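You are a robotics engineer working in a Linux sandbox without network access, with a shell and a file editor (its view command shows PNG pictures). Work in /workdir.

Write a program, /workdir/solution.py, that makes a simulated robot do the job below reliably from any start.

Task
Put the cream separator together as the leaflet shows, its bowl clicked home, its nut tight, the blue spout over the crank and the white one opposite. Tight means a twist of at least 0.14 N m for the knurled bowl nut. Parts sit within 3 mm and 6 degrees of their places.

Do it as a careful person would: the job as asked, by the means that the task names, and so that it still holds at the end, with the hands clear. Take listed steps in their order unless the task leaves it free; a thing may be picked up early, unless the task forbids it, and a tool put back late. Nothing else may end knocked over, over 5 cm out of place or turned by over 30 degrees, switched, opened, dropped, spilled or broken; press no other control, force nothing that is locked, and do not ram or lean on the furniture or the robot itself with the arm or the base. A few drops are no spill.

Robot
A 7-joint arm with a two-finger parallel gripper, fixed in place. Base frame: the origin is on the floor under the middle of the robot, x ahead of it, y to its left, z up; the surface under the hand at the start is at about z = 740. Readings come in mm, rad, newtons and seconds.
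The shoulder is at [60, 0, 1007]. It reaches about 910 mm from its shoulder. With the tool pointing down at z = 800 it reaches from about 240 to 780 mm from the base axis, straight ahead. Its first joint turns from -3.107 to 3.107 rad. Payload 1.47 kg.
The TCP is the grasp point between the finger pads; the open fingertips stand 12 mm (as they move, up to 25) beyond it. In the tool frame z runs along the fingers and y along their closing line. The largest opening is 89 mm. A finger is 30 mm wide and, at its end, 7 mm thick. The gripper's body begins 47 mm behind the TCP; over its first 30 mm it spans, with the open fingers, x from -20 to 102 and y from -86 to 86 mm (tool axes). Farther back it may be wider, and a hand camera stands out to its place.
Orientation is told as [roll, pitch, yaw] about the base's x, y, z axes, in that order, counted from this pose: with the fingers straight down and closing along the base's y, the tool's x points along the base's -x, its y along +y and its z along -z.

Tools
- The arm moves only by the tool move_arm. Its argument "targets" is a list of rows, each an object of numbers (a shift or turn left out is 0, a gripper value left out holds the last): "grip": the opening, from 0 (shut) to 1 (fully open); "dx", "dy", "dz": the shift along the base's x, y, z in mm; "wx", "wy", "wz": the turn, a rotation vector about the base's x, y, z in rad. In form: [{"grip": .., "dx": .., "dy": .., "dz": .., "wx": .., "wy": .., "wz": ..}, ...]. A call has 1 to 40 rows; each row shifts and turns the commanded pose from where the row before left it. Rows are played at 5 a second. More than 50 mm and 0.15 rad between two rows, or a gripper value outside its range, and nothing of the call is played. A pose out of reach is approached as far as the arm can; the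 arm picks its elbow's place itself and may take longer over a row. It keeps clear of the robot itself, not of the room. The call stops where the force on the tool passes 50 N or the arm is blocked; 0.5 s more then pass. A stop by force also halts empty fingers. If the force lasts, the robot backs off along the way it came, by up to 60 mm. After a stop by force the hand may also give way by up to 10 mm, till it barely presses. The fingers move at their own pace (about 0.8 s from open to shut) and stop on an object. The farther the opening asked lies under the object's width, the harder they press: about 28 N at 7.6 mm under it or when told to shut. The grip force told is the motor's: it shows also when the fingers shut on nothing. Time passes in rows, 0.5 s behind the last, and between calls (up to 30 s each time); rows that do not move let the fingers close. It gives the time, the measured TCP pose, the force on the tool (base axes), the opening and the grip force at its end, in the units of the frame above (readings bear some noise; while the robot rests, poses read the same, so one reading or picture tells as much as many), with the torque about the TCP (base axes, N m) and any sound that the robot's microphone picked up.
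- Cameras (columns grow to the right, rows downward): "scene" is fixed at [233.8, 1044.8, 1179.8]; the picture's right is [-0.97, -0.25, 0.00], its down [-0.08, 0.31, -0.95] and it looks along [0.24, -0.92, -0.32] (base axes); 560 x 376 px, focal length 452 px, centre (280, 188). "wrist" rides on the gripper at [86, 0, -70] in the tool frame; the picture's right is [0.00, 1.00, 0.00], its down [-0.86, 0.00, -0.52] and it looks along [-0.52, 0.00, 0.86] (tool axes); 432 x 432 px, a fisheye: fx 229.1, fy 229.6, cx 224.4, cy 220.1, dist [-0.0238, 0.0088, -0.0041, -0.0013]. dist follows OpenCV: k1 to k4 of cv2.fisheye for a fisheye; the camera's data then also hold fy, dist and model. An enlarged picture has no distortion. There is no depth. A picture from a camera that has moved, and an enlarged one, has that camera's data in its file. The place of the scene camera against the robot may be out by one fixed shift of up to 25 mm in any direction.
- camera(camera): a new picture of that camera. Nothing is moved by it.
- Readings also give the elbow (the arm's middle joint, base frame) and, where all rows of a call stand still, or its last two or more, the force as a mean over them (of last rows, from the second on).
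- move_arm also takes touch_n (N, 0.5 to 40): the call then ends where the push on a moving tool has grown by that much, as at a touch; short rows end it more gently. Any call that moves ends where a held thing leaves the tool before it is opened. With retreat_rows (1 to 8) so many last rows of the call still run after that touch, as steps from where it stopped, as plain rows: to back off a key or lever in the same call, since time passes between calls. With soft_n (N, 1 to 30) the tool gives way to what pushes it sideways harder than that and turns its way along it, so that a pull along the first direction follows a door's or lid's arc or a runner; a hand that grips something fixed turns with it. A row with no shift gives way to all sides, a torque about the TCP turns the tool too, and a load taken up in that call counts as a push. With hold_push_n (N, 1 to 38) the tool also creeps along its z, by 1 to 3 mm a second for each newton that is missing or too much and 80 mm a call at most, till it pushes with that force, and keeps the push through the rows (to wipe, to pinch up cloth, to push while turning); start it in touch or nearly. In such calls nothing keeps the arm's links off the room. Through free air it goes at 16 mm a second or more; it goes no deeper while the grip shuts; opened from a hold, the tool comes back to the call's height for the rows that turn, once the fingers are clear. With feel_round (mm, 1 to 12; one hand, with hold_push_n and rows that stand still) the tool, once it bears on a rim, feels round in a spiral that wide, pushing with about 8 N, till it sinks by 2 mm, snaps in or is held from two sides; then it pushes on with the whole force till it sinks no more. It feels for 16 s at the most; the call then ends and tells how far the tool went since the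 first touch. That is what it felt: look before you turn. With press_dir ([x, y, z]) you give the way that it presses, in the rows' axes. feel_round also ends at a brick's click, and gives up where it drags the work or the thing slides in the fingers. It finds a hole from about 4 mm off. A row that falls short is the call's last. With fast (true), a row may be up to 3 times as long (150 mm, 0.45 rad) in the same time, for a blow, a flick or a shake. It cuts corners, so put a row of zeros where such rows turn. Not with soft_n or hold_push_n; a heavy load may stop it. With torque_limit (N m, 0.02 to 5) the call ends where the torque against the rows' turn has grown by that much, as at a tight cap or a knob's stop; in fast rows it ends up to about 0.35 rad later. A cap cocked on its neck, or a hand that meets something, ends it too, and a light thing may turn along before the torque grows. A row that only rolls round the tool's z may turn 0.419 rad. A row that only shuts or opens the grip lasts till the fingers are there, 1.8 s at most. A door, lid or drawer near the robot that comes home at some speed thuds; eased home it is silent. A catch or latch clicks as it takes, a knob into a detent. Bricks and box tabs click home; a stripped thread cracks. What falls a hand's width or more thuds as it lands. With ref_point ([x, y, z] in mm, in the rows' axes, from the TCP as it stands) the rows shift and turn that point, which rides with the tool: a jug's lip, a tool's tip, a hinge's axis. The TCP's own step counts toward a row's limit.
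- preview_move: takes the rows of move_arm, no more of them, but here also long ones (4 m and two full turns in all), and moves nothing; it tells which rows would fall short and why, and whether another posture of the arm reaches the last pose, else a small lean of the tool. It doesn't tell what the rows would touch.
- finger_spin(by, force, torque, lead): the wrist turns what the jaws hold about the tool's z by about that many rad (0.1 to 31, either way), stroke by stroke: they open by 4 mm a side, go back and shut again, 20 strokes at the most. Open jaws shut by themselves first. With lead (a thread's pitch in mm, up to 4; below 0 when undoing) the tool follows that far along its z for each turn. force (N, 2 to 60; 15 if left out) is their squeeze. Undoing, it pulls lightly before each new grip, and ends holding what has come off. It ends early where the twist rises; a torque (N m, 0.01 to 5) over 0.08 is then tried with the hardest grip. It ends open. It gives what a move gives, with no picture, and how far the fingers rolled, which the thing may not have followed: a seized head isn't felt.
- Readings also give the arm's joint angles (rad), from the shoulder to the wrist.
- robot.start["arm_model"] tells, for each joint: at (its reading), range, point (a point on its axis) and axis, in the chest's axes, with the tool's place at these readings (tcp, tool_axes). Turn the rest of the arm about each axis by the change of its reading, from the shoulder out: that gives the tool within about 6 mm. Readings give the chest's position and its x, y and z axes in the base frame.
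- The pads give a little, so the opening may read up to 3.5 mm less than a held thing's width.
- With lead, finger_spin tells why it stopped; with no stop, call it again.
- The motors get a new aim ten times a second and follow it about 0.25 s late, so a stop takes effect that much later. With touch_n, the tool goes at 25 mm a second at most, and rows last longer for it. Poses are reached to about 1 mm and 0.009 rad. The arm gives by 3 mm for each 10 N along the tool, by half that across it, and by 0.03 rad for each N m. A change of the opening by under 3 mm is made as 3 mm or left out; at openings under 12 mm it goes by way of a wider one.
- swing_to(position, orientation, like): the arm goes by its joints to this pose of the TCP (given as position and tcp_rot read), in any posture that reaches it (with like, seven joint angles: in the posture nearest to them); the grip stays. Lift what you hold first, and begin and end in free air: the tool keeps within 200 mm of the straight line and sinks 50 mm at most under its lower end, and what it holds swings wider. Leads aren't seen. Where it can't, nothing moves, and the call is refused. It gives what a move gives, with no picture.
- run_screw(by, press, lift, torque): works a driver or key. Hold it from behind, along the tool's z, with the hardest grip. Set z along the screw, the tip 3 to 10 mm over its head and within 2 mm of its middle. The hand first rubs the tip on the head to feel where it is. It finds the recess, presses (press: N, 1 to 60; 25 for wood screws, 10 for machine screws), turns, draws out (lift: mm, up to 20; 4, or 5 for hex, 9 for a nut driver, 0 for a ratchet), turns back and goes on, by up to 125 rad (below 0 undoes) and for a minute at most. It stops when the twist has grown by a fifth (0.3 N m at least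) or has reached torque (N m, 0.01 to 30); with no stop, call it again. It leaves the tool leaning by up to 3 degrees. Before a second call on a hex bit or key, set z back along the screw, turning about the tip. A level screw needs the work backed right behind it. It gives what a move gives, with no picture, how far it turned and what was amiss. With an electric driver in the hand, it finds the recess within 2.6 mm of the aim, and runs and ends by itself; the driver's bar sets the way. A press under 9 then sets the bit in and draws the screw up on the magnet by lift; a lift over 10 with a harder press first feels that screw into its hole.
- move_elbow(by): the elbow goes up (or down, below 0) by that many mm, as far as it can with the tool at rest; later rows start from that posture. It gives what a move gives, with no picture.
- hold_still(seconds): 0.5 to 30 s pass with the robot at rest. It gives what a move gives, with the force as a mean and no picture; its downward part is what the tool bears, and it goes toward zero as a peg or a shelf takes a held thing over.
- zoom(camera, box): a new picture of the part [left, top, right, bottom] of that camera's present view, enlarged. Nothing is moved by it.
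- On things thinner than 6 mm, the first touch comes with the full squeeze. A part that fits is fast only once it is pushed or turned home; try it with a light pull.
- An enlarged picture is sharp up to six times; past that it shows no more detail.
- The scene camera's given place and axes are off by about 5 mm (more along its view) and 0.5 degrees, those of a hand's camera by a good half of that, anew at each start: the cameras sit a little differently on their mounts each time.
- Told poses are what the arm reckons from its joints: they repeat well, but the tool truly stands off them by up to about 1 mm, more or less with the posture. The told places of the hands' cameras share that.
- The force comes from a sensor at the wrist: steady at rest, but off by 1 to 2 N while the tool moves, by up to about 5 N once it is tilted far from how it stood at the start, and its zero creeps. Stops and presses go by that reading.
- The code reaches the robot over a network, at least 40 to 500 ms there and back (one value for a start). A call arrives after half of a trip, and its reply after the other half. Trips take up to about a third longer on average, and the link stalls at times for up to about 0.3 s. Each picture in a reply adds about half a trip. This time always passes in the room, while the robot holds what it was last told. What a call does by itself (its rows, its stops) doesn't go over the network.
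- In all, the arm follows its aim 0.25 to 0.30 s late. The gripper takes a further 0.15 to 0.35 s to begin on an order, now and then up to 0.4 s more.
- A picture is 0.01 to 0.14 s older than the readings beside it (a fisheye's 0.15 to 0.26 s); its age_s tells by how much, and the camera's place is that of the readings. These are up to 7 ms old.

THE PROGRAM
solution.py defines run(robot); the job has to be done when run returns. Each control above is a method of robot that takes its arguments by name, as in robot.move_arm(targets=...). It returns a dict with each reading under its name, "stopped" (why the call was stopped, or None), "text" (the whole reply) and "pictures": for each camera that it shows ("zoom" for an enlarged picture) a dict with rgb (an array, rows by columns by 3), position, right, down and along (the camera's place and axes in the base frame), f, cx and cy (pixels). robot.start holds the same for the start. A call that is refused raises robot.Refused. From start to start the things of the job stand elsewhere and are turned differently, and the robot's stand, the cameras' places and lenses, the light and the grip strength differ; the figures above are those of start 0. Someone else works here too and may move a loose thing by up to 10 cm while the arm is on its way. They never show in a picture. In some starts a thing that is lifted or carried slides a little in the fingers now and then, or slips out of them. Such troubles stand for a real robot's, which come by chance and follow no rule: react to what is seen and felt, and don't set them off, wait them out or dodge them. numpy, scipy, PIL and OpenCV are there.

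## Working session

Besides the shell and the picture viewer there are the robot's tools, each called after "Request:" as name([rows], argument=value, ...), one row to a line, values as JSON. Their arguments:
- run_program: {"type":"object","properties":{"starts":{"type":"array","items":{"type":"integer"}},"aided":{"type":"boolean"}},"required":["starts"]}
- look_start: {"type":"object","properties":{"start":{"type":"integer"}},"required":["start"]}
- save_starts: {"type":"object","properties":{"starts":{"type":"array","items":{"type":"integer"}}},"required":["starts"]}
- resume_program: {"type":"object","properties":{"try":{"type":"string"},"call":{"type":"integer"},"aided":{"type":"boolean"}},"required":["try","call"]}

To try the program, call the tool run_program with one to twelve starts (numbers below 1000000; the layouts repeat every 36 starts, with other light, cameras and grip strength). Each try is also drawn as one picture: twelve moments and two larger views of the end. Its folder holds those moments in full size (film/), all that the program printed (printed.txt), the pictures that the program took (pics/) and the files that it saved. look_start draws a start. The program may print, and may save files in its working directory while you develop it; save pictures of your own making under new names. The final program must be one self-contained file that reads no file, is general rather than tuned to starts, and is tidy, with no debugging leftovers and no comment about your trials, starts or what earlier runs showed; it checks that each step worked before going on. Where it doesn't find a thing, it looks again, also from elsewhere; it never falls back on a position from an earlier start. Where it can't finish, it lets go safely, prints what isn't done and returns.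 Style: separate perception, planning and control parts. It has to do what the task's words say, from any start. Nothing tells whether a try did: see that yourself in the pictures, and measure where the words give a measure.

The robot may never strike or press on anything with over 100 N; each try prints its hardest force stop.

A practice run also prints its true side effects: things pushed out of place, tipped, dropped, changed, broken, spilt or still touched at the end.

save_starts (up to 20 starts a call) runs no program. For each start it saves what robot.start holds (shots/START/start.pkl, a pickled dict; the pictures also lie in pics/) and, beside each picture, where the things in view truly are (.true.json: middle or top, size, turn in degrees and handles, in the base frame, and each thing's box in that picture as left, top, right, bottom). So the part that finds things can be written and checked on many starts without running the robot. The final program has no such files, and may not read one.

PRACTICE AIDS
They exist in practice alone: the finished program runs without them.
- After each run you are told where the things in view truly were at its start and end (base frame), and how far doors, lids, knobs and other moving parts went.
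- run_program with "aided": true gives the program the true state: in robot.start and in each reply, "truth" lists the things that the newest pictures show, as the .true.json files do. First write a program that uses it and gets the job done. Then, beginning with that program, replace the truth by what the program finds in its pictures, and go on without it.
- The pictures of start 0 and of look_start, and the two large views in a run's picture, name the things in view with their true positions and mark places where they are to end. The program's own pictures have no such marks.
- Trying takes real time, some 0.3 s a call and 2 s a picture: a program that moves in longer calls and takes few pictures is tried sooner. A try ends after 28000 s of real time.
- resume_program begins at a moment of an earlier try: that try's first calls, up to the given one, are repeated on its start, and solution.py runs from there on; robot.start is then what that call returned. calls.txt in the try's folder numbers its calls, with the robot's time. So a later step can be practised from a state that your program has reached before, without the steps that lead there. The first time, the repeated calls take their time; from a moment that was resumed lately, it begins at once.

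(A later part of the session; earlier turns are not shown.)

```bash
cd /workdir; cat dev/src/80_job.py
```

```text
# ======================================================================== control: the job

ATTEMPTS = 9
NUT_TORQUE = 0.25


class Job:
    def __init__(self, robot):
        self.arm = Arm(robot)
        self.model, self.eye = self.arm.model, Eye(robot, self.arm)
        self.scene = self.hand = None

    def do(self):
        self.get_ready()
        for kind in ORDER:
            self.mount(kind)

    # ---- getting to know the table

    def look_over(self, views):
        pictures = []
        for view in views:
            self.arm.swing(view_pose(self.model, view))
            pictures.append(self.eye.look_ahead())
            learn_wood(pictures[-1])
        return pictures

    def calibrate_on(self, body):
        """Looks at the machine from all round; that tells how the camera sits and where the spindle is."""
        top, pictures = body.pose.apply([0, 0, 130]), []
        rim = body.pose.apply(SHAPES["body"].skin())
        for k, angle in enumerate(np.linspace(-2.6, 2.6, 6)):
            self.arm.swing(Pose(top + UP * (120, 70)[k % 2], tool_axes(self.model.outward(top) + angle)))
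            pictures.append(self.eye.look_at(rim[rim[:, 2] > TABLE_Z + 110], 12))
        self.arm.shift(UP * 110)
        pose, share = calibrate(self.eye.rig, SHAPES["body"], body.pose, pictures)
        return Thing("body", pose, share)

    def get_ready(self):
        """Finds the machine, calibrates the camera on it, then finds the parts."""
        pictures = []
        for views in (OVERVIEW, SECOND_OVERVIEW):
            pictures += self.look_over(views)
            found = survey(pictures, Ground(pictures), Counter(["body"]))
            body = self.calibrate_on(found[0]) if found else None
            if body and is_clear(body):
                break
        else:
            raise Trouble("the separator's body is not to be seen")
        for picture in pictures:
            picture.place()
        self.scene = Scene(with_turn(body, pictures), pictures)
        if self.scene.missing():
            self.scene = Scene(self.scene.body, pictures + self.look_over(SECOND_OVERVIEW))
        self.hand = Handler(self.arm, self.eye, self.scene)

    # ---- mounting a part

    def mount(self, kind):
        """Puts the next part of a kind in its place, beginning anew as often as it goes astray."""
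        fasten = {"base": self.click_base, "nut": self.tighten_nut}.get(kind)
        seat = self.scene.seat(kind)
        rest = seat.shifted(UP * SEATS[kind].proud)
        for _ in range(ATTEMPTS):
            try:
                thing = self.hand.find(kind)
                if not lies_between(thing, seat, rest):
                    self.set_on(thing, rest)
                    thing = self.note_on_machine(kind, rest)
                if fasten and lies_between(thing, seat, rest):
                    fastened = fasten(thing)
                    thing = self.note_on_machine(kind, seat)
                    if not fastened:
                        continue
                if is_home(thing, seat):
                    self.scene.forget(thing)
                    self.scene.mounted.append(thing)
                    return
            except Lost as lost:
                self.recover(kind, rest, lost)
        raise Trouble(f"the {kind} could not be put in its place")

    def note_on_machine(self, kind, seat):
        thing = self.hand.see_on_machine(kind, seat)
        if thing is None:
            raise Lost(seat.p)
        self.scene.loose.append(thing)
        return thing

    def recover(self, kind, seat, lost):
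        """Finds a part again; one that fell near the machine may have come to rest on it."""
        if apart(lost.place, seat.p) < 130:
            self.hand.shift(UP * 50)
            thing = self.hand.see_on_machine(kind, seat)
            if thing:
                self.scene.loose.append(thing)
                return
        misled = sum(thing.kind == kind for thing in self.scene.mistakes) > 1
        self.hand.look_for(kind, None if misled else lost.place)

    def set_on(self, thing, seat):
        hand = self.hand
        if thing.kind != "ring":
            hand.pick_up(thing)
            hand.lower_onto(seat)
            hand.release()
        elif apart(thing.pose.p, seat.p) < 25:
            self.nudge_ring(thing, seat)
        else:
            for _ in range(3):
                thing = self.tip_ring(thing) if self.scene.is_waiting(thing) else thing
            hand.pick_up(thing)
            self.lay_ring(seat)

    # ---- the ring

    def tip_ring(self, ring):
        """The stand leaves no room for a finger inside the ring. So the ring is raised at one side, between two
        ribs, and pushed across till it leans on the stand. Gives the ring as it lies then."""
        hand = self.hand
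        ring, picture = hand.hover_over(ring, grasps_round(RING_SPAN, self.model.outward(ring.pose.p), [0]))
        if not self.scene.is_waiting(ring):
            return ring
        self.scene.stand = Pose([*ring.pose.p[:2], TABLE_Z])
        between = rib_bearing(ring, picture) + math.pi / 4
        ring, _ = hand.hover_over(ring, [Grasp(RING_SPAN, between + k * math.pi / 2, 0, 0) for k in range(4)])
        ring = hand.reach_round(ring)
        self.arm.set_gap(RING_SPAN.width - 4)
        across = self.arm.aim.R[:, 1]
        hinge = Pose(ring.pose.p - 26 * across)
        self.arm.move(hinge.turned(turn(np.cross(across, UP) * 0.14)) @ hinge.inverse() @ self.arm.aim)
        self.arm.shift(-15.5 * across, step=4)
        self.arm.set_gap(80)
        self.arm.shift(UP * 40)
        seen = locate_tipped_ring(ring, [hand.picture_of(ring, 30)])
        self.scene.forget(ring)
        if not is_clear(seen):
            raise Lost(ring.pose.p)
        self.scene.loose.append(seen)
        return seen

    def lay_ring(self, seat):
        """Hooks the ring's far side over the bowl's shoulder first, then draws the near side across."""
        hand = self.hand
        flat = hand.target_on(seat)
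        far = unit((flat.p - (flat @ hand.held.pose.inverse()).p) * [1, 1, 0])
        hand.bring_over(flat.turned(turn(np.cross(UP, far) * 0.09)).shifted(1.5 * far), seat.p[2] + 14)
        hand.sink_to(seat.p[2] + 4.2, 2, touch=2)
        hand.shift(-1.8 * far, touch_n=2)
        hand.release()

    def nudge_ring(self, ring, seat):
        """A ring that has caught on the bowl's shoulder is pushed in with a finger's corner where it sticks out."""
        hand, offset = self.hand, (ring.pose.p - seat.p) * [1, 1, 0]
        out = unit(offset + 10 * ring.pose.axis * [1, 1, 0])
        edge = ring.pose.p[2] - SHAPES["ring"].radius * (ring.pose.axis @ out)
        flat = Thing("ring", Pose([*ring.pose.p[:2], max(edge, seat.p[2])]))
        pushes = [Grasp(RING_PUSH, bearing(out) + side * math.pi / 2, tip, 0) for side in (-1, 1) for tip in (0.6, 0.75)]
        self.scene.forget(ring)
        hand.go_over(flat, pushes, self.scene.obstacles())
        hand.move(hand.grasp.hover(flat, 12))
        hand.move(hand.grasp.pose(flat), step=3, touch_n=2)
        hand.shift(-(offset @ out + 3.8) * out, step=2, touch_n=2)
        hand.shift(UP * 10 + 2 * out)
        hand.shift(UP * 50)

    # ---- the two parts that are made fast

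    def reach_round_upright(self, thing):
        """Brings the upright fingers round a part that sits on the spindle's axis."""
        hand, centred = self.hand, thing._replace(pose=Pose([*self.scene.machine.p[:2], thing.pose.p[2]]))
        hand.grasp = Grasp(GRIPS[thing.kind], self.model.outward(centred.pose.p), 0, 0)
        hand.travel(hand.grasp.hover(centred), hand.grasp.opening)
        self.scene.forget(thing)
        hand.move(hand.grasp.hover(centred, 12))
        if not hand.move(hand.grasp.pose(centred), step=5, touch_n=4):
            hand.move(hand.grasp.hover(centred))
            raise Lost(centred.pose.p)
        return centred

    def click_base(self, base):
        """Pushes the bowl's base down its spindle; tells whether it then holds against a light pull."""
        hand, outward = self.hand, level(self.model.outward(base.pose.p))
        hand.shut_on(self.reach_round_upright(base))
        for force in (31, 38):
            if hand.shift(-39 * UP - 4 * outward, step=1, touch_n=force):
                hand.move(self.arm.pose)
            fast = not hand.shift(UP * 10, step=1, touch_n=6)
            if fast:
                break
            hand.shift(-UP * 14, step=2, touch_n=4)
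        hand.release()
        return fast

    def tighten_nut(self, nut):
        """Runs the nut down its thread; tells whether its twist rose to the torque that makes it tight."""
        self.reach_round_upright(nut)
        tight = any(self.arm.spin(7.5, NUT_TORQUE) for _ in range(12))
        self.arm.set_gap(self.hand.grasp.opening + 6)
        self.arm.shift(UP * 60)
        return tight

    # ---- ending

    def stand_clear(self):
        """Sets down what is held and takes the hand away from the work."""
        if self.hand.held:
            self.hand.put_aside()
        self.hand.travel(view_pose(self.model, (0.0, 400, 1150, 0.0), self.scene.top() + 110))

    def left_undone(self):
        return ORDER[len(self.scene.mounted) if self.scene else 0:]


def run(robot):
    job = Job(robot)
    try:
        job.do()
    except (Trouble, Lost, robot.Refused) as trouble:
        print(f"Stopped: {trouble}. Not in place: {', '.join(job.left_undone())}.")
    else:
        print("The separator is put together.")
    if job.hand:
        try:
            job.stand_clear()
        except (Trouble, Lost, robot.Refused) as trouble:
            print(f"The hand could not be taken clear: {trouble}.")
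```

```bash
cd /workdir; cat dev/src/70_handling.py
```

```text
# ======================================================================== control: handling one part

NUDGES = [np.zeros(3)] + [1.1 * level(k * 2.4) for k in range(6)]


class Handler:
    """Finds, takes, carries and sets down single parts. What it holds is kept in the tool's frame."""

    def __init__(self, arm, eye, scene):
        self.arm, self.eye, self.scene, self.model = arm, eye, scene, arm.model
        self.held, self.grasp, self.tried = None, None, []

    # ---- going about

    def check_hold(self):
        if self.held and self.arm.is_empty():
            self.held = None
            raise Lost(self.arm.pose.p)

    def move(self, goal, **options):
        arrived = self.arm.move(goal, **options)
        self.check_hold()
        return arrived

    def shift(self, by, **options):
        return self.move(self.arm.aim.shifted(by), **options)

    def load(self, gap):
        """Points over the hand and what it holds."""
        points = hand_points(gap)
        return np.vstack([points, self.held.pose.apply(model_of(self.held.kind).skin())]) if self.held else points

    def travel(self, goal, gap=None):
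        """Goes up, swings over and comes down to a pose."""
        arm, load = self.arm, self.load(max(self.arm.gap, gap or 0))
        route = plan_route(self.model, arm.aim, goal, load, self.scene.top() + 35, self.scene.obstacles())
        if route is None:
            raise Trouble("the arm finds no way to a place")
        for k, pose in enumerate(route + [goal]):
            arrived = arm.swing(pose) if k == 2 else np.linalg.norm(pose.p - arm.aim.p) < 0.5 or arm.move(pose)
            self.check_hold()
            if not arrived:
                raise Trouble("the arm was stopped on its way")
            if k == 2 and gap is not None and abs(gap - arm.gap) > 1.5:
                arm.set_gap(gap)

    # ---- looking

    def picture_of(self, thing, margin):
        return self.eye.look_at(thing.pose.apply(model_of(thing.kind).skin()), margin)

    def look_for(self, kind, place=None):
        """Looks for the parts that are missing: from over a place first, then over the whole table, twice."""
        scene, pictures = self.scene, []
        for views in ([] if place is None else [views_of(self.model, place)]) + [SECOND_OVERVIEW, OVERVIEW]:
            for view in views:
                self.travel(view_pose(self.model, view, scene.top() + 75), Arm.OPENING)
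                pictures.append(self.eye.look_ahead())
            scene.update(pictures, astray=True)
            if scene.is_sure_of(kind):
                break
        if not scene.next_of(kind):
            raise Trouble(f"the {kind} is not to be seen where the hand can get at it")

    def find(self, kind):
        if not self.scene.next_of(kind):
            self.look_for(kind)
        return self.scene.next_of(kind)

    def see(self, thing):
        """Looks at a loose part from where the hand is and notes where it lies."""
        picture = self.picture_of(thing, 14)
        seen = locate(thing, [picture])
        if not is_clear(seen):
            self.scene.strike_out(thing)
            raise Lost(thing.pose.p)
        self.scene.forget(thing)
        self.scene.loose.append(seen)
        return seen, picture

    def see_on_machine(self, kind, seat):
        """Looks for a part on the machine from where the hand is and, unless it is home, from two more sides."""
        pictures = [self.picture_of(Thing(kind, seat), 15)]
        seen = locate_on_machine(kind, seat, pictures)
        if not (is_clear(seen) and is_home(seen, seat)):
            height = max(self.scene.top(), seat.p[2] + SHAPES[kind].height) + 75
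            outward = self.model.outward(seat.p)
            facing = wrap(bearing(seat.R[:, 0]) - outward) * (kind in MARKED)
            for heading in outward + np.clip([facing - 1, facing + 1], -2.7, 2.7):
                self.travel(Pose([*seat.p[:2], height], tool_axes(heading)), Arm.OPENING)
                pictures.append(self.eye.look_at(seat.apply(SHAPES[kind].skin()), 25 + 45 * (kind in MARKED)))
            seen = locate_on_machine(kind, seat, pictures[1:])
        return seen if is_clear(seen) and seen.pose.p[2] > seat.p[2] - 2 else None

    def see_held(self):
        """Notes how the part lies in the fingers; gives its pose in the base frame."""
        picture = self.picture_of(self.held._replace(pose=self.arm.pose @ self.held.pose), 12)
        seen = locate_held(self.held, picture)
        if not is_clear(seen):
            raise Lost(self.put_aside())
        self.held = seen
        return picture.tool @ seen.pose

    # ---- taking

    def go_over(self, thing, grasps, obstacles, usable=lambda grasp, held: True):
        """Chooses a grasp and goes over the thing with it. A thing that allows none may have been seen wrongly."""
        self.grasp = plan_grasp(self.model, thing, grasps, obstacles, self.tried, usable)
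        if self.grasp is None:
            self.scene.strike_out(thing)
            raise Lost(thing.pose.p)
        self.travel(self.grasp.hover(thing), self.grasp.opening)

    def hover_over(self, thing, grasps, usable=lambda grasp, held: True):
        """Goes over a loose part; gives it as seen from there, and the picture."""
        self.go_over(thing, grasps, self.scene.obstacles(but=thing), usable)
        return self.see(thing)

    def reach_round(self, thing):
        """Comes down by touch till the open fingers stand round the thing; gives it as seen from there."""
        goal, hover = self.grasp.pose(thing), self.grasp.hover(thing)
        self.tried.append(goal)
        if self.move(self.grasp.hover(thing, 12)):
            self.move(goal, step=5, touch_n=4)
        try:
            seen, _ = self.see(thing)
            if np.linalg.norm(self.arm.pose.p - goal.p) > 2.5 or apart(middle_of(seen), middle_of(thing)) > 2:
                raise Lost(thing.pose.p)
        except Lost:
            self.move(hover)
            raise
        return seen

    def shut_on(self, thing):
        """Shuts the fingers on a part. For one that lies flat they are pressed down, and shut just enough to hold it."""
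        arm, width, flat = self.arm, self.grasp.grip.width, isinstance(self.grasp, FlatGrasp)
        if flat:
            arm.shift(-UP * 6, step=2, touch_n=2)
            arm.shift(-UP * 6, step=2)
        arm.set_gap(width - 5 if flat else 0)
        if flat:
            arm.shift(UP * 6, step=3)
        self.scene.forget(thing)
        if abs(arm.gap - width) > 4 or arm.is_empty():
            arm.set_gap(self.grasp.opening)
            self.move(self.grasp.hover(thing))
            raise Lost(thing.pose.p)
        self.held = Thing(thing.kind, arm.pose.inverse() @ thing.pose)

    def pick_up(self, thing):
        """Takes a part and lifts it. One that has not fallen over is taken so that it can be mounted."""
        seat = self.scene.seat(thing.kind)

        def usable(grasp, held):
            return isinstance(grasp, FallenGrasp) or mounted_pose(self.model, held, seat)

        for _ in range(2):
            believed, (thing, _) = thing, self.hover_over(thing, grasps_for(self.model, thing), usable)
            if believed.pose.axis @ thing.pose.axis > 0.995 and abs(floor_under(believed) - floor_under(thing)) < 4:
                break
        self.shut_on(self.reach_round(thing))
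        if not self.shift(UP * 25, step=5, touch_n=15):
            raise Trouble(f"the {thing.kind} is stuck")
        on_machine = apart(thing.pose.p, seat.p) < 60
        self.shift(UP * max(35, on_machine * (self.scene.top() - 10 - thing.pose.p[2])))
        self.see_held()

    # ---- setting down

    def foot(self):
        return (self.arm.pose @ self.held.pose).p[2]

    def sink_to(self, height, step, touch=3):
        """Lowers the part till its foot is at a height or it touches."""
        return self.shift(UP * (height - (self.arm.aim @ self.held.pose).p[2]), step=step, touch_n=touch)

    def line_up(self, target, tolerance):
        """Brings the part to a pose by sight."""
        for _ in range(3):
            pose = self.see_held()
            R = target.R if self.held.kind in MARKED else turn_onto(pose.axis, target.axis) @ pose.R
            if apart(pose.p, target.p) < tolerance and np.linalg.norm(turn_vector(R @ pose.R.T)) < 0.03 * tolerance:
                break
            self.move(Pose(target.p, R) @ pose.inverse() @ self.arm.aim)

    def bring_over(self, target, height):
        """Carries the part over the machine and down to where its foot is at this height over its target."""
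        def at(z):
            return Pose([*target.p[:2], z], target.R)

        clear = max(self.scene.top() + 15, height)
        self.travel(at(clear) @ self.held.pose.inverse())
        if clear > height + 10:
            self.line_up(at(clear), 1.2)
        if clear > height:
            self.sink_to(height, 5)
        self.line_up(at(height), 0.45)

    def target_on(self, seat):
        """The held part's pose on its seat. A part that is held badly for that is put aside, to be taken anew."""
        target = mounted_pose(self.model, self.held, seat)
        if target is None or not self.grasp.serves_to_mount(self.held.kind):
            raise Lost(self.put_aside())
        return target

    def lower_onto(self, seat):
        """Lowers the part onto its seat. Where it catches on the way, it is lifted and tried a little aside."""
        target, ready = self.target_on(seat), TABLE_Z + SEATS[self.held.kind].entry + 7
        self.bring_over(target, ready)
        for nudge in NUDGES:
            under = self.foot() - self.arm.pose.apply(hand_points(self.arm.gap))[:, 2].min()
            stop = seat.p[2] + max(-2.5, under - 0.5)
            if ready < stop + 20 or self.sink_to(stop + 12, 4):
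                self.sink_to(stop, 2)
            if self.foot() < max(stop, seat.p[2]) + 2.5:
                return
            self.shift(UP * (ready - self.foot()), step=10)
            self.line_up(Pose([*(target.p + nudge)[:2], ready], target.R), 0.45)
        raise Lost(self.put_aside())

    def release(self):
        """Eases off any push on the part, opens the fingers a little and draws them off it."""
        if self.arm.force[2] > 1.2:
            self.shift(UP * min(0.5 * self.arm.force[2] + 0.5, 3), step=2)
        grip, part = self.grasp.grip, self.arm.pose @ self.held.pose
        rise = SHAPES[self.held.kind].height - grip.tips + 50
        self.held = None
        self.arm.set_gap(grip.width + 0.7 * grip.spare)
        self.shift(way_out(self.arm.pose, part) * rise)

    def roll_over(self, disc):
        """Presses a disc that stands on its rim down and forward, so that it swivels well past its balance."""
        self.shift(-UP * 4, step=2)
        self.shift(-UP * 4 - 11 * unit(disc.axis * [1, 1, 0]), step=2)

    def put_aside(self):
        """Sets the held part down where it can be taken anew, and gives that place:
        the ring against its stand, any other part on a free spot of the table."""
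        held, scene, obstacles = self.held, self.scene, self.scene.obstacles()
        self.shift(UP * max(5.0, min(scene.top() + 15 - self.foot(), 120)), step=5, touch_n=12)
        choices = [poses_on_stand(self.model, held, scene.stand)] if held.kind == "ring" and scene.stand else []
        spots = plan_free_spots(self.model, scene.ground, SHAPES[held.kind].radius + 10, obstacles)
        for poses in choices + [poses_on_spot(self.model, held, spot) for spot in spots]:
            target = plan_set_down(self.model, held, self.arm.gap, poses, obstacles)
            if target:
                self.travel(target.shifted(UP * 25) @ held.pose.inverse())
                self.shift(-UP * 32, step=3, touch_n=3)
                if held.kind == "disc" and is_fallen(target):
                    self.roll_over(target)
                self.release()
                return target.p
        raise Trouble(f"there is no room to set the {held.kind} down")
```

```bash
cd /workdir; cat dev/src/50_planning.py
```

```text
# ======================================================================== planning

class ArmModel:
    """The arm's joints, to tell what it reaches and in which posture (with the elbow up)."""

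    MOVED = [0, 1, 3, 4, 5, 6]
    LINK_RADIUS = 42.0

    def __init__(self, start):
        model, chest = start["arm_model"], np.array(start["chest position"])
        self.zero, self.limits = np.array(model["at"]), np.array(model["range"])
        self.points, self.axes = np.array(model["point"]) + chest, unit(np.array(model["axis"]))
        self.tool = Pose(np.array(model["tcp"]) + chest, np.array(model["tool_axes"]).T)
        self.shoulder = self.points[1]

    def outward(self, place):
        """The bearing of a place from the shoulder."""
        return bearing(place - self.shoulder)

    def forward(self, joints):
        """The tool's pose at these joint angles, and each joint's point and axis."""
        moved, points, axes = Pose([0, 0, 0]), [], []
        for point, axis, rotation in zip(self.points, self.axes, turn(self.axes * (joints - self.zero)[:, None])):
            points.append(moved.apply(point))
            axes.append(moved.R @ axis)
            moved = moved @ Pose(point - rotation @ point, rotation)
        return moved @ self.tool, np.array(points), np.array(axes)

    def solve(self, pose):
        """The joint angles that give this pose with room to spare, or None."""
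        outward = self.outward(pose.p)
        joints = np.array([outward, 0.3, 0, 1.6, 0, 1.3, wrap(outward - bearing(pose.R[:, 0]))])
        for _ in range(30):
            tool, points, axes = self.forward(joints)
            error = np.r_[pose.p - tool.p, 300 * turn_vector(pose.R @ tool.R.T)]
            if np.linalg.norm(error) < 0.5:
                inside = np.all(joints > self.limits[:, 0] + 0.1) and np.all(joints < self.limits[:, 1] - 0.1)
                return joints if inside and joints[3] > 0.6 else None
            jacobian = np.c_[np.cross(axes, tool.p - points), 300 * axes].T[:, self.MOVED]
            step = np.linalg.solve(jacobian.T @ jacobian + 100 * np.eye(6), jacobian.T @ error)
            joints[self.MOVED] += step * min(1, 0.5 / np.abs(step).max())
        return None

    def reaches(self, *poses):
        return all(self.solve(pose) is not None for pose in poses)

    def room(self, obstacles, *poses):
        """How far the wrist and the forearm stay from the things on the table at these poses of the tool."""
        spine = [self.shoulder]
        for joints in map(self.solve, poses):
            if joints is not None:
                _, points, axes = self.forward(joints)
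                spine += [points[5] - np.outer(np.arange(0, 350, 25), axes[4]),
                          points[5] + np.outer([-50, -25, 25, 50], axes[5])]
        things = [(solid, pose) for solid, pose in obstacles if not isinstance(solid, Ground)]
        return clearance(np.vstack(spine), things) - self.LINK_RADIUS


def hand_points(gap):
    """Points over the hand at this opening, in the tool's frame."""
    tip, half = finger_reach(gap), gap / 2
    finger = np.vstack([lattice([-15, -5, 5, 15], [0, 7], [0, -14, -28, -41]), lattice([-7, 7], [14], [-12, -26, -41]),
                        lattice([-14, 0, 14], [20], [-48]), lattice([-7, 7], [32], [-58]),
                        lattice([-7, 7], [46], [-68, -85])]) + [0, half, tip]
    return np.vstack([finger, finger * [1, -1, 1],
                      lattice(np.linspace(-25, 25, 5), np.linspace(-52, 52, 9), [-46]),
                      lattice([-32, 0, 32], [-52, -26, 0, 26, 52], [-75, -110, -155]),
                      lattice([-60, -45], [-18, 0, 18], [-75, -118]),
                      lattice([75, 92, 108], [-16, 0, 16], [-62, -100]), lattice([55], [0], [-105]),
                      lattice([-45, 0, 45], [-45, 0, 45], [-200, -280])])


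def clearance(points, obstacles):
    return min((float(solid.distance(pose.inverse().apply(points)).min()) for solid, pose in obstacles), default=math.inf)


# How each part is taken: the height of the fingertips over its foot, its width there, how much wider the
# fingers come down, and for a part that is pinched by its wall that wall's radius and the fingers' slope.
Grip = namedtuple("Grip", "tips width spare wall slope", defaults=(0.0, 0.0))
GRIPS = {
    "base": Grip(20, 17.8, 22),
    "ring": Grip(-3.2, 8.5, 8, 28.6, 0.39),
    "carrier": Grip(18, 24.6, 16),
    "disc": Grip(-4, 54, 12),
    "top disc": Grip(13.5, 31, 14),
    "hood": Grip(12, 67.8, 16),
    "nut": Grip(3.5, 31.4, 14),
    "white spout": Grip(38.5, 6, 7, 54.5),
    "blue spout": Grip(21, 6, 7, 54.5),
    "chamber": Grip(28, 6, 9, 40.5),
    "float": Grip(11, 13, 16),
    "tank": Grip(58, 6, 11, 73, 0.14),
    "plug": Grip(84, 21.6, 18),
}
RING_SPAN = Grip(-3, 70, 14)
RING_PUSH = Grip(0.9, 76, 0)

# The same for a thin part that lies flat, and for the waist of one that has fallen over.
FLAT_GRIPS = {"disc": Grip(0, 54, 6), "ring": Grip(0, 8.5, 9, 30.5)}
WAISTS = {"base": Grip(45, 17.8, 22), "carrier": Grip(28, 24.6, 16), "disc": Grip(0.7, 54, 12),
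          "top disc": Grip(0.7, 54, 12), "hood": Grip(16, 67.8, 16), "nut": Grip(8.5, 31.4, 14),
          "float": Grip(4, 70, 14), "plug": Grip(94, 21.6, 18)}
TIPS = (0, 0.15, 0.3, 0.45, 0.6, 0.75, -0.15, -0.3, -0.45)
HOVER = 55.0


class Grasp(namedtuple("Grasp", "grip heading tip side")):
    """A way to take a thing: with the camera toward the heading, the fingers tipped that way by an angle,
    and (for a wall) the thing's middle to one side of them."""

    aside = 6.0

    @property
    def opening(self):
        return self.grip.width + self.grip.spare

    @property
    def cost(self):
        return 12 * abs(self.tip) + 3 * (self.tip != 0)

    def serves_to_mount(self, kind):
        return True

    def pose(self, thing):
        """The tool's pose. Tipped fingers bear on a thing near their lower corners, but on a wall in their middle."""
        grip, out = self.grip, level(self.heading + self.side * math.pi / 2)
        R = lean(bearing(-out), grip.slope) @ lean(self.heading, self.tip) @ tool_axes(self.heading)
        aside = 0 if grip.wall else self.aside
        contact = grip.wall * out + UP * (grip.tips + (15 - aside) * math.sin(abs(self.tip)) * (grip.tips >= 0))
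        end = contact + aside * np.sign(self.tip) * R[:, 0]
        return Pose(thing.pose.p, turn_onto(UP, thing.pose.axis)) @ Pose(end - R[:, 2] * finger_reach(grip.width), R)

    def hover(self, thing, room=HOVER):
        """Where the tool waits with so much room under the fingers."""
        pose, shape = self.pose(thing), SHAPES[thing.kind]
        over = shape.radius + 10 if is_fallen(thing.pose) else shape.height - self.grip.tips
        return pose.shifted(way_out(pose, thing.pose) * (over + room))

    def sweep(self, thing):
        """Points over the open hand on its last way down."""
        pose = self.pose(thing)
        points = pose.apply(hand_points(self.opening))
        return np.vstack([points + way_out(pose, thing.pose) * rise for rise in (0, 25, 55)])


class FlatGrasp(Grasp):
    """Fingers that stand on what the thing lies on. Tipped onto their corners, their pads come lowest."""

    aside, cost = 13.0, 35.0

    def serves_to_mount(self, kind):
        return kind != "ring"

    def pose(self, thing):
        return super().pose(thing._replace(pose=Pose([*thing.pose.p[:2], floor_under(thing)])))

    def sweep(self, thing):
        return np.maximum(super().sweep(thing), [-math.inf, -math.inf, floor_under(thing) + 6])


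class FallenGrasp(Grasp):
    """Fingers that close level on a fallen thing's waist, with its foot toward the camera (side 1) or away from it.
    The farther they are tipped toward that foot, the farther they can right it."""

    @property
    def cost(self):
        return -20 * self.tip * self.side

    def serves_to_mount(self, kind):
        return kind == "plug"

    def pose(self, thing):
        R = lean(self.heading, self.tip) @ tool_axes(self.heading)
        waist = thing.pose.apply([0, 0, self.grip.tips])
        return Pose(waist + R @ [9 * np.sign(self.tip), 0, 5 - finger_reach(self.grip.width)], R)


def way_out(tool, part):
    """The direction in which open fingers come off a part: up its axis, as far as their pads allow."""
    closing, up = tool.R[:, 1], UP if is_fallen(part) else part.axis
    return unit(up - (up @ closing) * closing)


def grasps_round(grip, outward, tips=TIPS, style=Grasp):
    return [style(grip, heading, tip, side) for heading in outward + np.linspace(-2.75, 2.75, 23)
            for tip in tips for side in ((1, -1) if grip.wall else (0,))]


def lies_low(thing):
    return floor_under(thing) < TABLE_Z + RACK_HEIGHT + 3


def grasps_for_ring(ring, outward):
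    """A ring that leans is pinched at its high side if that stands free enough, else at its low side."""
    if not lies_low(ring):
        return grasps_round(GRIPS["ring"], outward, [0])
    if ring.pose.tilt < 0.15:
        return grasps_round(FLAT_GRIPS["ring"], outward, [0], FlatGrasp)
    high = bearing(-ring.pose.axis)
    return ([Grasp(GRIPS["ring"], high - side * math.pi / 2, 0, side) for side in (-1, 1) if ring.pose.tilt > 0.27]
            + [FlatGrasp(FLAT_GRIPS["ring"], high + side * math.pi / 2, 0, side) for side in (-1, 1)])


def grasps_for(model, thing):
    """The grasps that come into question for a thing as it lies."""
    kind, tilt, outward = thing.kind, thing.pose.tilt, model.outward(thing.pose.p)
    if kind == "ring":
        return grasps_for_ring(thing, outward)
    if is_fallen(thing.pose):
        feet = [bearing(-thing.pose.axis)] if tilt < 3.03 else np.arange(24) * math.pi / 12
        return [FallenGrasp(WAISTS[kind], foot + math.pi * (side < 0), side * tip, side) for foot in feet
                for side in (1, -1) for tip in (-0.6, -0.3, 0, 0.3, 0.45, 0.6, 0.7, 0.8, 0.9, 1.0, 1.08) if tip < tilt - 0.55]
    grasps = grasps_round(GRIPS[kind], outward)
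    if kind in FLAT_GRIPS and lies_low(thing):
        grasps += grasps_round(FLAT_GRIPS[kind], outward, [0.55, 0.75], FlatGrasp)
    return grasps


def is_like(a, b):
    """Whether two poses of the tool are much the same."""
    return np.linalg.norm(a.p - b.p) < 15 and np.linalg.norm(turn_vector(a.R @ b.R.T)) < 0.6


def plan_grasp(model, thing, grasps, obstacles, tried=(), usable=lambda grasp, held: True):
    """The grasp with most room for the hand and least cost, among those that leave the arm room and that usable
    (given the part in the tool's frame) accepts; or None. One like a pose that was tried before counts for less."""
    outward = model.outward(thing.pose.p)
    near = [(solid, pose) for solid, pose in obstacles if solid.distance(pose.inverse().apply([thing.pose.p]))[0] < 260]
    near += [(shape, thing.pose @ at) for shape, at in model_of(thing.kind).attachments]
    options = []
    for grasp in grasps:
        points, pose = grasp.sweep(thing), grasp.pose(thing)
        room = min(clearance(points, near), 40)
        worth = min(room, 8) + 0.25 * min(room, 30) - grasp.cost - abs(wrap(grasp.heading - outward))
        if points[:, 2].min() > TABLE_Z and room > -1:
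            options.append((worth - 40 * sum(is_like(pose, other) for other in tried), grasp))
    for least in (18, 6):
        for _, grasp in sorted(options, key=lambda entry: -entry[0]):
            poses = grasp.pose(thing), grasp.hover(thing)
            held = thing._replace(pose=poses[0].inverse() @ thing.pose)
            if model.reaches(*poses) and model.room(obstacles, *poses) > least and usable(grasp, held):
                return grasp
    return None


HEADINGS = (0, 0.8, -0.8, 1.6, -1.6, 2.4, -2.4)


def mounted_pose(model, held, seat):
    """The pose of a held part on its seat, turned as suits the arm unless it has a tube (which the camera has to see);
    None where the arm cannot bring it there."""
    if held.kind in MARKED:
        poses = [seat] if held.pose.R[0, 0] > 0.3 else []
    else:
        turns = [tool_axes(model.outward(seat.p) + heading) @ held.pose.R for heading in HEADINGS]
        poses = [Pose(seat.p, turn_onto(R[:, 2], UP) @ R) for R in turns if R[2, 2] > 0.5]
    for pose in poses:
        tool = pose @ held.pose.inverse()
        if model.reaches(tool, tool.shifted(UP * 130)):
            return pose
    return None


def poses_on_spot(model, held, spot):
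    """Poses in which the hand may set a part down on a spot, the most nearly upright (for the plug: lying) first."""
    wanted, poses = FALLEN_TILTS["plug"][0] * (held.kind == "plug"), []
    for heading in model.outward(spot) + np.array(HEADINGS):
        turns = [lean(heading, tip) @ tool_axes(heading) @ held.pose.R for tip in np.arange(-1.0, 1.21, 0.04)]
        turns += [turn_onto(R[:, 2], UP) @ R for R in turns if R[2, 2] > 0.85][:1]
        poses += [resting(held.kind, R, TABLE_Z, spot) for R in turns]
    return sorted(poses, key=lambda pose: round(abs(pose.tilt - wanted), 2))


def poses_on_stand(model, held, stand):
    """Poses in which the held ring leans on its stand, with the pinched wall uppermost."""
    for heading in model.outward(stand.p) + np.array(HEADINGS):
        ring = Pose([0, 0, 0], tool_axes(heading)) @ held.pose
        far = unit(ring.p * [1, 1, 0])
        R = turn(np.cross(UP, far) * 0.33) @ turn_onto(ring.axis, UP) @ ring.R
        yield resting("ring", R, TABLE_Z, stand.p + 20 * far)


def plan_set_down(model, held, gap, poses, obstacles):
    """The first of these poses of a held part that the arm reaches with the hand clear of all else, or None."""
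    bulk = hand_points(gap)[hand_points(gap)[:, 2] < finger_reach(gap) - 30]
    for pose in poses:
        tool = pose @ held.pose.inverse()
        points = tool.apply(bulk)
        if points[:, 2].min() > TABLE_Z + 4 and clearance(points, obstacles) > 10:
            if model.reaches(tool, tool.shifted(UP * 80)) and model.room(obstacles, tool) > 18:
                return pose
    return None


def plan_climb(model, pose, load, height, radius, obstacles):
    """How the tool gets its load (points in its frame) over a height and within a radius of the shoulder:
    straight up as far as it reaches, then inward. Gives the room on that way and its two poses."""
    rise = max(0.0, height - pose.apply(load)[:, 2].min())
    ups = (pose.shifted(UP * rise * share) for share in np.linspace(1, 0, 9))
    knee = next((up for up in ups if model.reaches(up)), pose)
    outward, inward = model.outward(pose.p), max(0.0, apart(pose.p, model.shoulder) - radius)
    best = (-math.inf, knee, None)
    for aside in (0, 60, -60, 120, -120):
        top = pose.shifted(UP * rise - inward * level(outward) + aside * level(outward + math.pi / 2))
        if model.reaches(top):
            way = [knee.shifted(share * (top.p - knee.p)) for share in np.linspace(0.2, 1, 7)]
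            room = min(clearance(np.vstack([at.apply(load) for at in way]), obstacles), model.room(obstacles, *way[:5]))
            best = max(best, (room, knee, top), key=lambda entry: min(entry[0], 15))
        if best[0] > 15:
            break
    return best


def plan_route(model, start, goal, load, height, obstacles):
    """Four poses: two that lead up from the start, and two that lead down to the goal. Between the middle ones
    the arm swings with its load over the given height."""
    best = (-math.inf, None)
    for radius in (620, 540, 460, 400):
        up, down = (plan_climb(model, pose, load, height, radius, obstacles) for pose in (start, goal))
        if up[2] and down[2]:
            first, last = model.solve(up[2]), model.solve(down[2])
            path = [model.forward(first + share * (last - first))[0] for share in np.linspace(0, 1, 25)]
            room = min(clearance(np.vstack([pose.apply(load) for pose in path]), obstacles), up[0], down[0])
            best = max(best, (room, [up[1], up[2], down[2], down[1]]), key=lambda entry: entry[0])
            if room > 15:
                break
    return best[1]


# Views over the table, as (bearing from the shoulder, distance, height, outward lean).
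OVERVIEW = ([(a, 430, 1070, 0.3) for a in (0.95, 0.48, 0, -0.45, -0.9)]
            + [(-0.78, 590, 1060, 0.62)] + [(a, 630, 1060, 0.54) for a in (-0.5, -0.17, 0.17, 0.55, 0.95)])
SECOND_OVERVIEW = ([(a, 560, 1040, 0.45) for a in (0.95, 0.7, 0.38, 0.05, -0.3, -0.65)]
                   + [(a, 410, 1030, 0.15) for a in (-0.95, -0.65, -0.25, 0.2, 0.65, 1.05)])


def views_of(model, place):
    """Two views of the table round a place."""
    outward, distance = model.outward(place), apart(place, model.shoulder)
    tip = float(np.interp(distance, [380, 520, 750], [0.05, 0.3, 0.54]))
    return [(outward + side, float(np.clip(distance - 100, 410, 630)), 1060, tip) for side in (-0.1, 0.1)]


def view_pose(model, view, least_height=0.0):
    angle, distance, height, tip = view
    place = model.shoulder * [1, 1, 0] + distance * level(angle) + max(height, least_height) * UP
    return Pose(place, lean(angle, tip) @ tool_axes(angle))


def plan_free_spots(model, ground, radius, obstacles):
    """A few places on the bare table, in easy reach, with much room for a part and the hand; the best first."""
    places, spots = ground.places[::3, ::3].reshape(-1, 3), []
    wood = ground.at(ground.STEP * cv2.distanceTransform(ground.bare, cv2.DIST_L2, 5), places)
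    reach = np.linalg.norm((places - model.shoulder)[:, :2], axis=1)
    room = np.min([solid.distance(pose.inverse().apply(places + UP * rise))
                   for solid, pose in obstacles for rise in (10, 90)], axis=0) - radius
    margin = np.minimum(wood, places[:, 0] - ground.edge - 20) - radius
    fit_for_it = (margin > 15) & (room > 10) & (reach > 360) & (reach < 660) & (np.abs(places[:, 1]) < 520)
    worth = np.minimum(room, 100) - 0.1 * np.abs(reach - 520)
    for place in places[fit_for_it][np.argsort(-worth[fit_for_it])]:
        if len(spots) < 6 and all(apart(place, spot) > 60 for spot in spots):
            spots.append(place)
    return spots
```

```bash
cd /workdir; cat dev/src/60_control.py; cat dev/src/40_survey.py
```

```text
# ======================================================================== control: the arm and its camera

class Trouble(Exception):
    """A step that cannot be done."""


class Lost(Exception):
    """A part is not at the place where it was believed to be, or has left the fingers there."""

    def __init__(self, place):
        super().__init__("a part has gone astray")
        self.place = place


class Arm:
    """Moves the tool and keeps track of where it is told to be (aim) and where it is (pose)."""

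    OPENING = 88.8

    def __init__(self, robot):
        self.robot, self.model = robot, ArmModel(robot.start)
        self.read(robot.start)
        self.aim, self.aimed_gap = self.pose, self.gap

    def read(self, reply):
        self.pose = Pose(reply["position"], Rotation.from_euler("xyz", reply["tcp_rot"]).as_matrix() @ TOOL_DOWN)
        self.gap, self.force = reply["finger_gap"], np.array(reply["ft_force"], float)
        self.reply, self.settled = reply, False
        return reply

    def call(self, control, **arguments):
        """Runs a control of the robot. A call that is refused or broken off counts as stopped, wherever the arm is."""
        try:
            return self.read(control(**arguments))
        except self.robot.Refused:
            return self.read(dict(self.robot.hold_still(seconds=0.5), stopped="refused"))

    def swing(self, goal):
        """Goes to a pose through free air, by the joints or else straight; tells whether it got there."""
        joints = self.model.solve(goal)
        if joints is None:
            raise Trouble("a pose is out of reach")
        angles = Rotation.from_matrix(goal.R @ TOOL_DOWN).as_euler("xyz")
        reply = self.call(self.robot.swing_to, position=goal.p.tolist(), orientation=angles.tolist(), like=joints.tolist())
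        if reply["stopped"] == "refused":
            self.aim = self.pose
            self.move(goal)
        arrived = np.linalg.norm(self.pose.p - goal.p) < 8
        self.aim = goal if arrived else self.pose
        return arrived

    def move(self, goal, step=40.0, gap=None, rest=0, **options):
        """Goes straight to a pose, in rows of this length; tells whether it got there without a stop."""
        shift, rotation = goal.p - self.aim.p, turn_vector(goal.R @ self.aim.R.T)
        count = int(np.clip(math.ceil(max(np.linalg.norm(shift) / step, np.linalg.norm(rotation) / 0.12)), 1, 40 - rest))
        row = dict(zip(("dx", "dy", "dz", "wx", "wy", "wz"), (np.r_[shift, rotation] / count).tolist()))
        if gap is not None:
            row["grip"], self.aimed_gap = float(np.clip(gap / self.OPENING, 0, 1)), gap
        reply = self.call(self.robot.move_arm, targets=[row] * count + [{"dz": 0.0}] * rest, **options)
        if not reply["stopped"]:
            self.aim = goal
        elif "row's line" in reply["stopped"]:
            share = np.clip((self.pose.p - self.aim.p) @ shift / max(shift @ shift, 1e-9), 0, 1)
            self.aim = Pose(self.aim.p + share * shift, turn(share * rotation) @ self.aim.R)
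        else:
            self.aim = self.pose
        return not reply["stopped"]

    def shift(self, by, **options):
        return self.move(self.aim.shifted(by), **options)

    def set_gap(self, gap):
        self.move(self.aim, gap=gap, rest=1)

    def is_empty(self):
        """Whether the fingers have shut on nothing, or what they held has just left them."""
        return self.gap < self.aimed_gap + 1.5 or "left the tool" in (self.reply.get("stopped") or "")

    def spin(self, by, torque):
        """Screws the nut on by an angle; tells whether the twist rose to the torque."""
        reply = self.call(self.robot.finger_spin, by=by, force=15, torque=torque, lead=THREAD_PITCH)
        self.aim = self.pose
        return "torque asked for" in (reply["stopped"] or "")


class Eye:
    """Takes enlarged pictures with the wrist camera."""

    def __init__(self, robot, arm):
        self.robot, self.arm, self.rig = robot, arm, Rig()
        self.lens = robot.start["pictures"]["wrist"]
        self.size = np.array(np.shape(self.lens["rgb"])[1::-1])

    def zoom(self, middle, half):
        if not self.arm.settled:
            time.sleep(0.3)
            self.arm.settled = True
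        middle = np.clip(middle, half, self.size - half)
        box = [int(round(v)) for v in (*(middle - half), *(middle + half))]
        data = self.robot.zoom(camera="wrist", box=box)["pictures"]["zoom"]
        return Picture(data, self.rig, self.arm.pose, self.arm.gap)

    def look_ahead(self):
        """A wide picture of what lies before the fingers."""
        return self.zoom(np.array([self.lens["cx"], self.lens["cy"] - 25]), np.array([110, 110]))

    def look_at(self, points, margin):
        """A picture that shows these points and so many mm round them, as far as they lie before the camera."""
        lens, local = self.lens, (self.arm.pose @ MOUNT).inverse().apply(points)
        angle = np.arctan2(np.linalg.norm(local[:, :2], axis=1), local[:, 2])[:, None]
        bent = angle * (1 + sum(k * angle ** (2 * n + 2) for n, k in enumerate(lens["dist"])))
        spots = bent * unit(local[:, :2]) * [lens["f"], lens["fy"]]
        border = lens["f"] * margin / np.linalg.norm(local.mean(0))
        low, high = np.maximum(spots.min(0) - border, [-160, -160]), np.minimum(spots.max(0) + border, [160, 75])
        return self.zoom([lens["cx"], lens["cy"]] + (low + high) / 2, np.maximum((high - low) / 2, 36))


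# ======================================================================== perception: finding things on the table

Thing = namedtuple("Thing", "kind pose score", defaults=(1.0,))

LEAST_SCORE, FAIR_SCORE, SURE_SCORE = 0.14, 0.23, 0.3


def work_area(step):
    """Places on the table that the arm can serve."""
    x, y = np.meshgrid(np.arange(300, 960, step), np.arange(-720, 760, step))
    return np.c_[x.ravel(), y.ravel(), np.full(x.size, TABLE_Z)]


def learn_wood(picture):
    """Notes the commonest tint over the work area, which is the bare table's."""
    places = work_area(6.0)
    places = places[picture.shows(places) & (places[:, 0] > 340) & (np.abs(places[:, 1]) < 560)]
    tints = sample(picture.tints(), picture.project(places))
    warm = tints[(tints[:, 0] - tints[:, 1] > 0.15) & (tints[:, 2] > 4.2)]
    if len(warm) > 300:
        picture.rig.woods.append(np.median(warm, axis=0))


def near_edge(pictures):
    """The x of the table's near edge: there alone all views show a step in colour."""
    x, y = np.meshgrid(np.arange(150.0, 460, 2), np.arange(-500.0, 500, 10))
    places, steps, counts = np.dstack([x, y, np.full(x.shape, TABLE_Z)]), 0, 20
    for picture in pictures:
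        tone, seen = sample(picture.tone, picture.project(places)), picture.shows(places)
        seen = seen[:, 4:] & seen[:, :-4]
        steps += (np.minimum(np.linalg.norm(tone[:, 4:] - tone[:, :-4], axis=2), 2.0) * seen).sum(0)
        counts += seen.sum(0)
    return float(x[0, 2 + np.argmax(steps / counts)])


def dot(radius):
    return cv2.getStructuringElement(cv2.MORPH_ELLIPSE, (2 * radius + 1, 2 * radius + 1))


class Ground:
    """A map of the table's top: where bare wood shows, and how far each place is from what stands
    round the parts (the walls, the leaflet, a jug). As an obstacle, all that counts as high."""

    STEP = 4.0
    CORNER = np.array([0.0, -1000.0])

    def __init__(self, pictures):
        x, y = np.meshgrid(*(self.CORNER[k] + self.STEP * np.arange(n) for k, n in enumerate((290, 500))))
        self.places = np.dstack([x, y, np.full(x.shape, TABLE_Z)])
        wood = np.max([picture.shows(self.places) * sample(picture.colour("wood"), picture.project(self.places))
                       for picture in pictures], axis=0)
        self.bare = cv2.medianBlur(np.uint8(wood > 0.5), 5)
        blocks = cv2.morphologyEx(cv2.morphologyEx(1 - self.bare, cv2.MORPH_CLOSE, dot(3)), cv2.MORPH_OPEN, dot(10))
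        _, labels, sizes, _ = cv2.connectedComponentsWithStats(blocks)
        large = blocks * (sizes[labels, cv2.CC_STAT_AREA] * self.STEP ** 2 > 200 ** 2)
        self.inland = self.STEP * cv2.distanceTransform(1 - large, cv2.DIST_L2, 5)
        self.edge, self.room, self.rack = near_edge(pictures), None, None

    def at(self, field, points):
        return sample(field, (points[..., :2] - self.CORNER) / self.STEP)

    def over_rack(self, places):
        """Which places lie over the rack's board."""
        if self.rack is None:
            return np.zeros(len(places), bool)
        board, pose = self.rack
        return np.all(np.abs(pose.inverse().apply(places)[:, :2]) < board.half[:2], axis=1)

    def openness(self, place, radius):
        """How well a place suits a part of this radius (up to 1): there is bare wood round it, unlike round a drawing."""
        circle = (radius + 16) * np.array([level(a) for a in np.arange(24) * math.pi / 12])
        wood = self.at(np.float32(self.bare), place + circle).mean()
        inland = self.at(self.inland, place[None])[0] > 10
        return float(min(1, 0.3 + 2 * wood) * (1 if inland else 0.6) * (1 if place[0] > self.edge else 0.4))

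    def fence_off(self, things):
        """Takes as taboo whatever is neither bare wood, nor one of the things, nor the robot's own side."""
        free = (self.bare > 0) | ((self.places[..., 0] < 400) & (np.abs(self.places[..., 1]) < 520))
        for thing in things:
            reach = SHAPES[thing.kind].radius + (40 if thing.kind == "body" else 15)
            free |= np.linalg.norm((self.places - middle_of(thing))[..., :2], axis=2) < reach
        taboo = cv2.morphologyEx(np.uint8(~free), cv2.MORPH_OPEN, dot(4))
        self.room = self.STEP * (cv2.distanceTransform(1 - taboo, cv2.DIST_L2, 5)
                                 - 0.3 * cv2.distanceTransform(taboo, cv2.DIST_L2, 5))

    def distance(self, points):
        return self.at(self.room, points)


def rack_under(things):
    """The board that the discs and the plug wait on, as an obstacle."""
    (x, y), (length, width), degrees = cv2.minAreaRect(np.float32([thing.pose.p[:2] for thing in things]))
    return Block(length + 82, width + 82, RACK_HEIGHT), Pose([x, y, TABLE_Z], turn(UP * math.radians(degrees)))


def resting(kind, R, floor, place):
    """The pose of a part that is turned by R and rests at the floor's height, its middle over this place."""
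    middle = R @ [0, 0, SHAPES[kind].height / 2]
    return Pose([place[0] - middle[0], place[1] - middle[1], floor + SHAPES[kind].lowest(R)], R)


def middle_of(thing):
    return thing.pose.apply([0, 0, SHAPES[thing.kind].height / 2])


def floor_under(thing):
    return thing.pose.p[2] - SHAPES[thing.kind].lowest(thing.pose.R)


def pieces_of(thing):
    """A set of points round the thing itself, and one round each of its attachments."""
    pieces = [(SHAPES[thing.kind], Pose([0, 0, 0])), *model_of(thing.kind).attachments]
    return [(thing.pose @ at).apply(shape.skin()) for shape, at in pieces]


def tilts(angles, count):
    """Turns that tilt an upright part by each of the angles, in so many directions."""
    return [turn(angle * level(2 * math.pi * k / count))
            for angle in angles for k in range(1 if angle in (0, math.pi) else count)]


def search(kind, turns, pictures, places):
    """Tries a part resting on each of the places in each of these turns; gives the best few."""
    shape, found, peaks = STANDING[kind], [], []
    cells = np.floor(places[:, :2] / 70).astype(int) @ [1000, 1]
    for cell in np.unique(cells):
        members = places[cells == cell]
        middle = members.mean(0)
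        found += [best_shift(shape, resting(kind, R, middle[2], middle), members - middle, pictures, 3.0) for R in turns]
    for pose, score in sorted(found, key=lambda entry: -entry[1]):
        if score > 0.04 and len(peaks) < 14 and all(apart(pose.p, other.pose.p) > 15 for other in peaks):
            pose, score = best_shift(shape, pose, square(6, 1.0), pictures, 1.0)
            if pose.tilt > 0.01:
                pose, _ = fit(shape, pose, pictures, [3, 3, 2, 0.1, 0.1, 0], 3.0)
                pose, score = best_shift(shape, pose, square(1, 1.0), pictures, 1.0)
            peaks.append(Thing(kind, pose, score))
    return peaks


def find_turn(thing, pictures):
    """The thing with its crank or tube turned as the pictures show, and how clearly they show it."""
    marks, upright = MARKED[thing.kind], Pose(thing.pose.p, turn_onto(UP, thing.pose.axis))

    def clearness(angle):
        pose = upright @ Pose([0, 0, 0], turn(UP * angle))
        return float(np.mean([match(shape, pose @ at, np.zeros((1, 3)), pictures, 1.0)[0][0]
                              + contrast(shape, pose @ at, pictures) for shape, at in marks.attachments]))

    angle = max(np.radians(np.arange(0, 360, 0.5)), key=clearness)
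    return thing._replace(pose=upright @ Pose([0, 0, 0], turn(UP * angle))), clearness(angle)


def with_turn(thing, pictures):
    return find_turn(thing, pictures)[0] if thing.kind in MARKED else thing


def overlap(a, b):
    return apart(middle_of(a), middle_of(b)) < max(SHAPES[a.kind].radius, SHAPES[b.kind].radius)


def choose(candidates, wanted, known, least):
    """The best candidates that overlap neither each other nor known things, as many of a kind as are wanted."""
    chosen = []
    for thing in sorted(candidates, key=lambda thing: -thing.score):
        room = wanted[thing.kind] - sum(other.kind == thing.kind for other in chosen)
        if room > 0 and thing.score > least and not any(overlap(thing, other) for other in chosen + known):
            chosen.append(thing)
    return chosen


def survey(pictures, ground, wanted, known=(), mistakes=(), astray=False):
    """Finds the wanted things (a count for each kind) in the pictures, beside those that are known. Till it is
    clearly seen, a part is looked for as it waits, then leaning on something, and if it is astray also fallen over.
    A find counts for less where a close look has proved one like it to be a mistake."""
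    def finds(kind, turns, spots):
        for thing in search(kind, turns, pictures, spots):
            doubts = sum(other.kind == kind and apart(other.pose.p, thing.pose.p) < 15 for other in mistakes)
            weight = 0.7 ** doubts * ground.openness(middle_of(thing), SHAPES[kind].radius)
            yield thing._replace(score=thing.score * weight)

    def beside(spots, things):
        for thing in things:
            spots = spots[np.linalg.norm((spots - middle_of(thing))[:, :2], axis=1) > SHAPES[thing.kind].radius + 8]
        return spots

    known, candidates = list(known), []
    if astray:
        pictures = [picture.without([points for thing in known for points in pieces_of(thing)]) for picture in pictures]
    places = beside(work_area(5.0), known)
    places = places[np.any([picture.shows(places) for picture in pictures], axis=0)]
    floor = places[(ground.at(ground.inland, places) > 20) & (places[:, 0] > ground.edge + 25)]
    floor = floor + np.outer(ground.over_rack(floor), UP * RACK_HEIGHT)
    for kind in wanted:
        for spots in [places + UP * REST_HEIGHT.get(kind, 0)] + [floor] * astray:
            candidates += finds(kind, tilts([0], 1), spots)
    for fallen in (False, True)[:1 + astray]:
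        sure = [thing for thing in choose(candidates, wanted, known, SURE_SCORE) if thing.pose.tilt < 0.01]
        for kind in wanted - Counter([thing.kind for thing in sure]):
            if fallen and kind in FALLEN_TILTS:
                turns = tilts(FALLEN_TILTS[kind], max(16, int(SHAPES[kind].height / 2.2)))
                candidates += finds(kind, turns, beside(floor, sure))
            elif not fallen and kind not in ("body", "plug") and (astray or kind not in REST_HEIGHT):
                candidates += finds(kind, tilts([0, 0.32] + [0.65] * astray, 10), beside(floor, sure))
    return [with_turn(thing, pictures) for thing in choose(candidates, wanted, known, LEAST_SCORE)]


def is_in_doubt(thing, pictures):
    """Whether the pictures show the place of a thing that was never clearly seen, or show it without the thing."""
    edge, _, count = match(STANDING[thing.kind], thing.pose, square(3, 1.0), pictures, 1.0)
    return count.max() > 0.7 and (thing.score < FAIR_SCORE or edge.max() < 0.5 * min(thing.score, 0.4))
```

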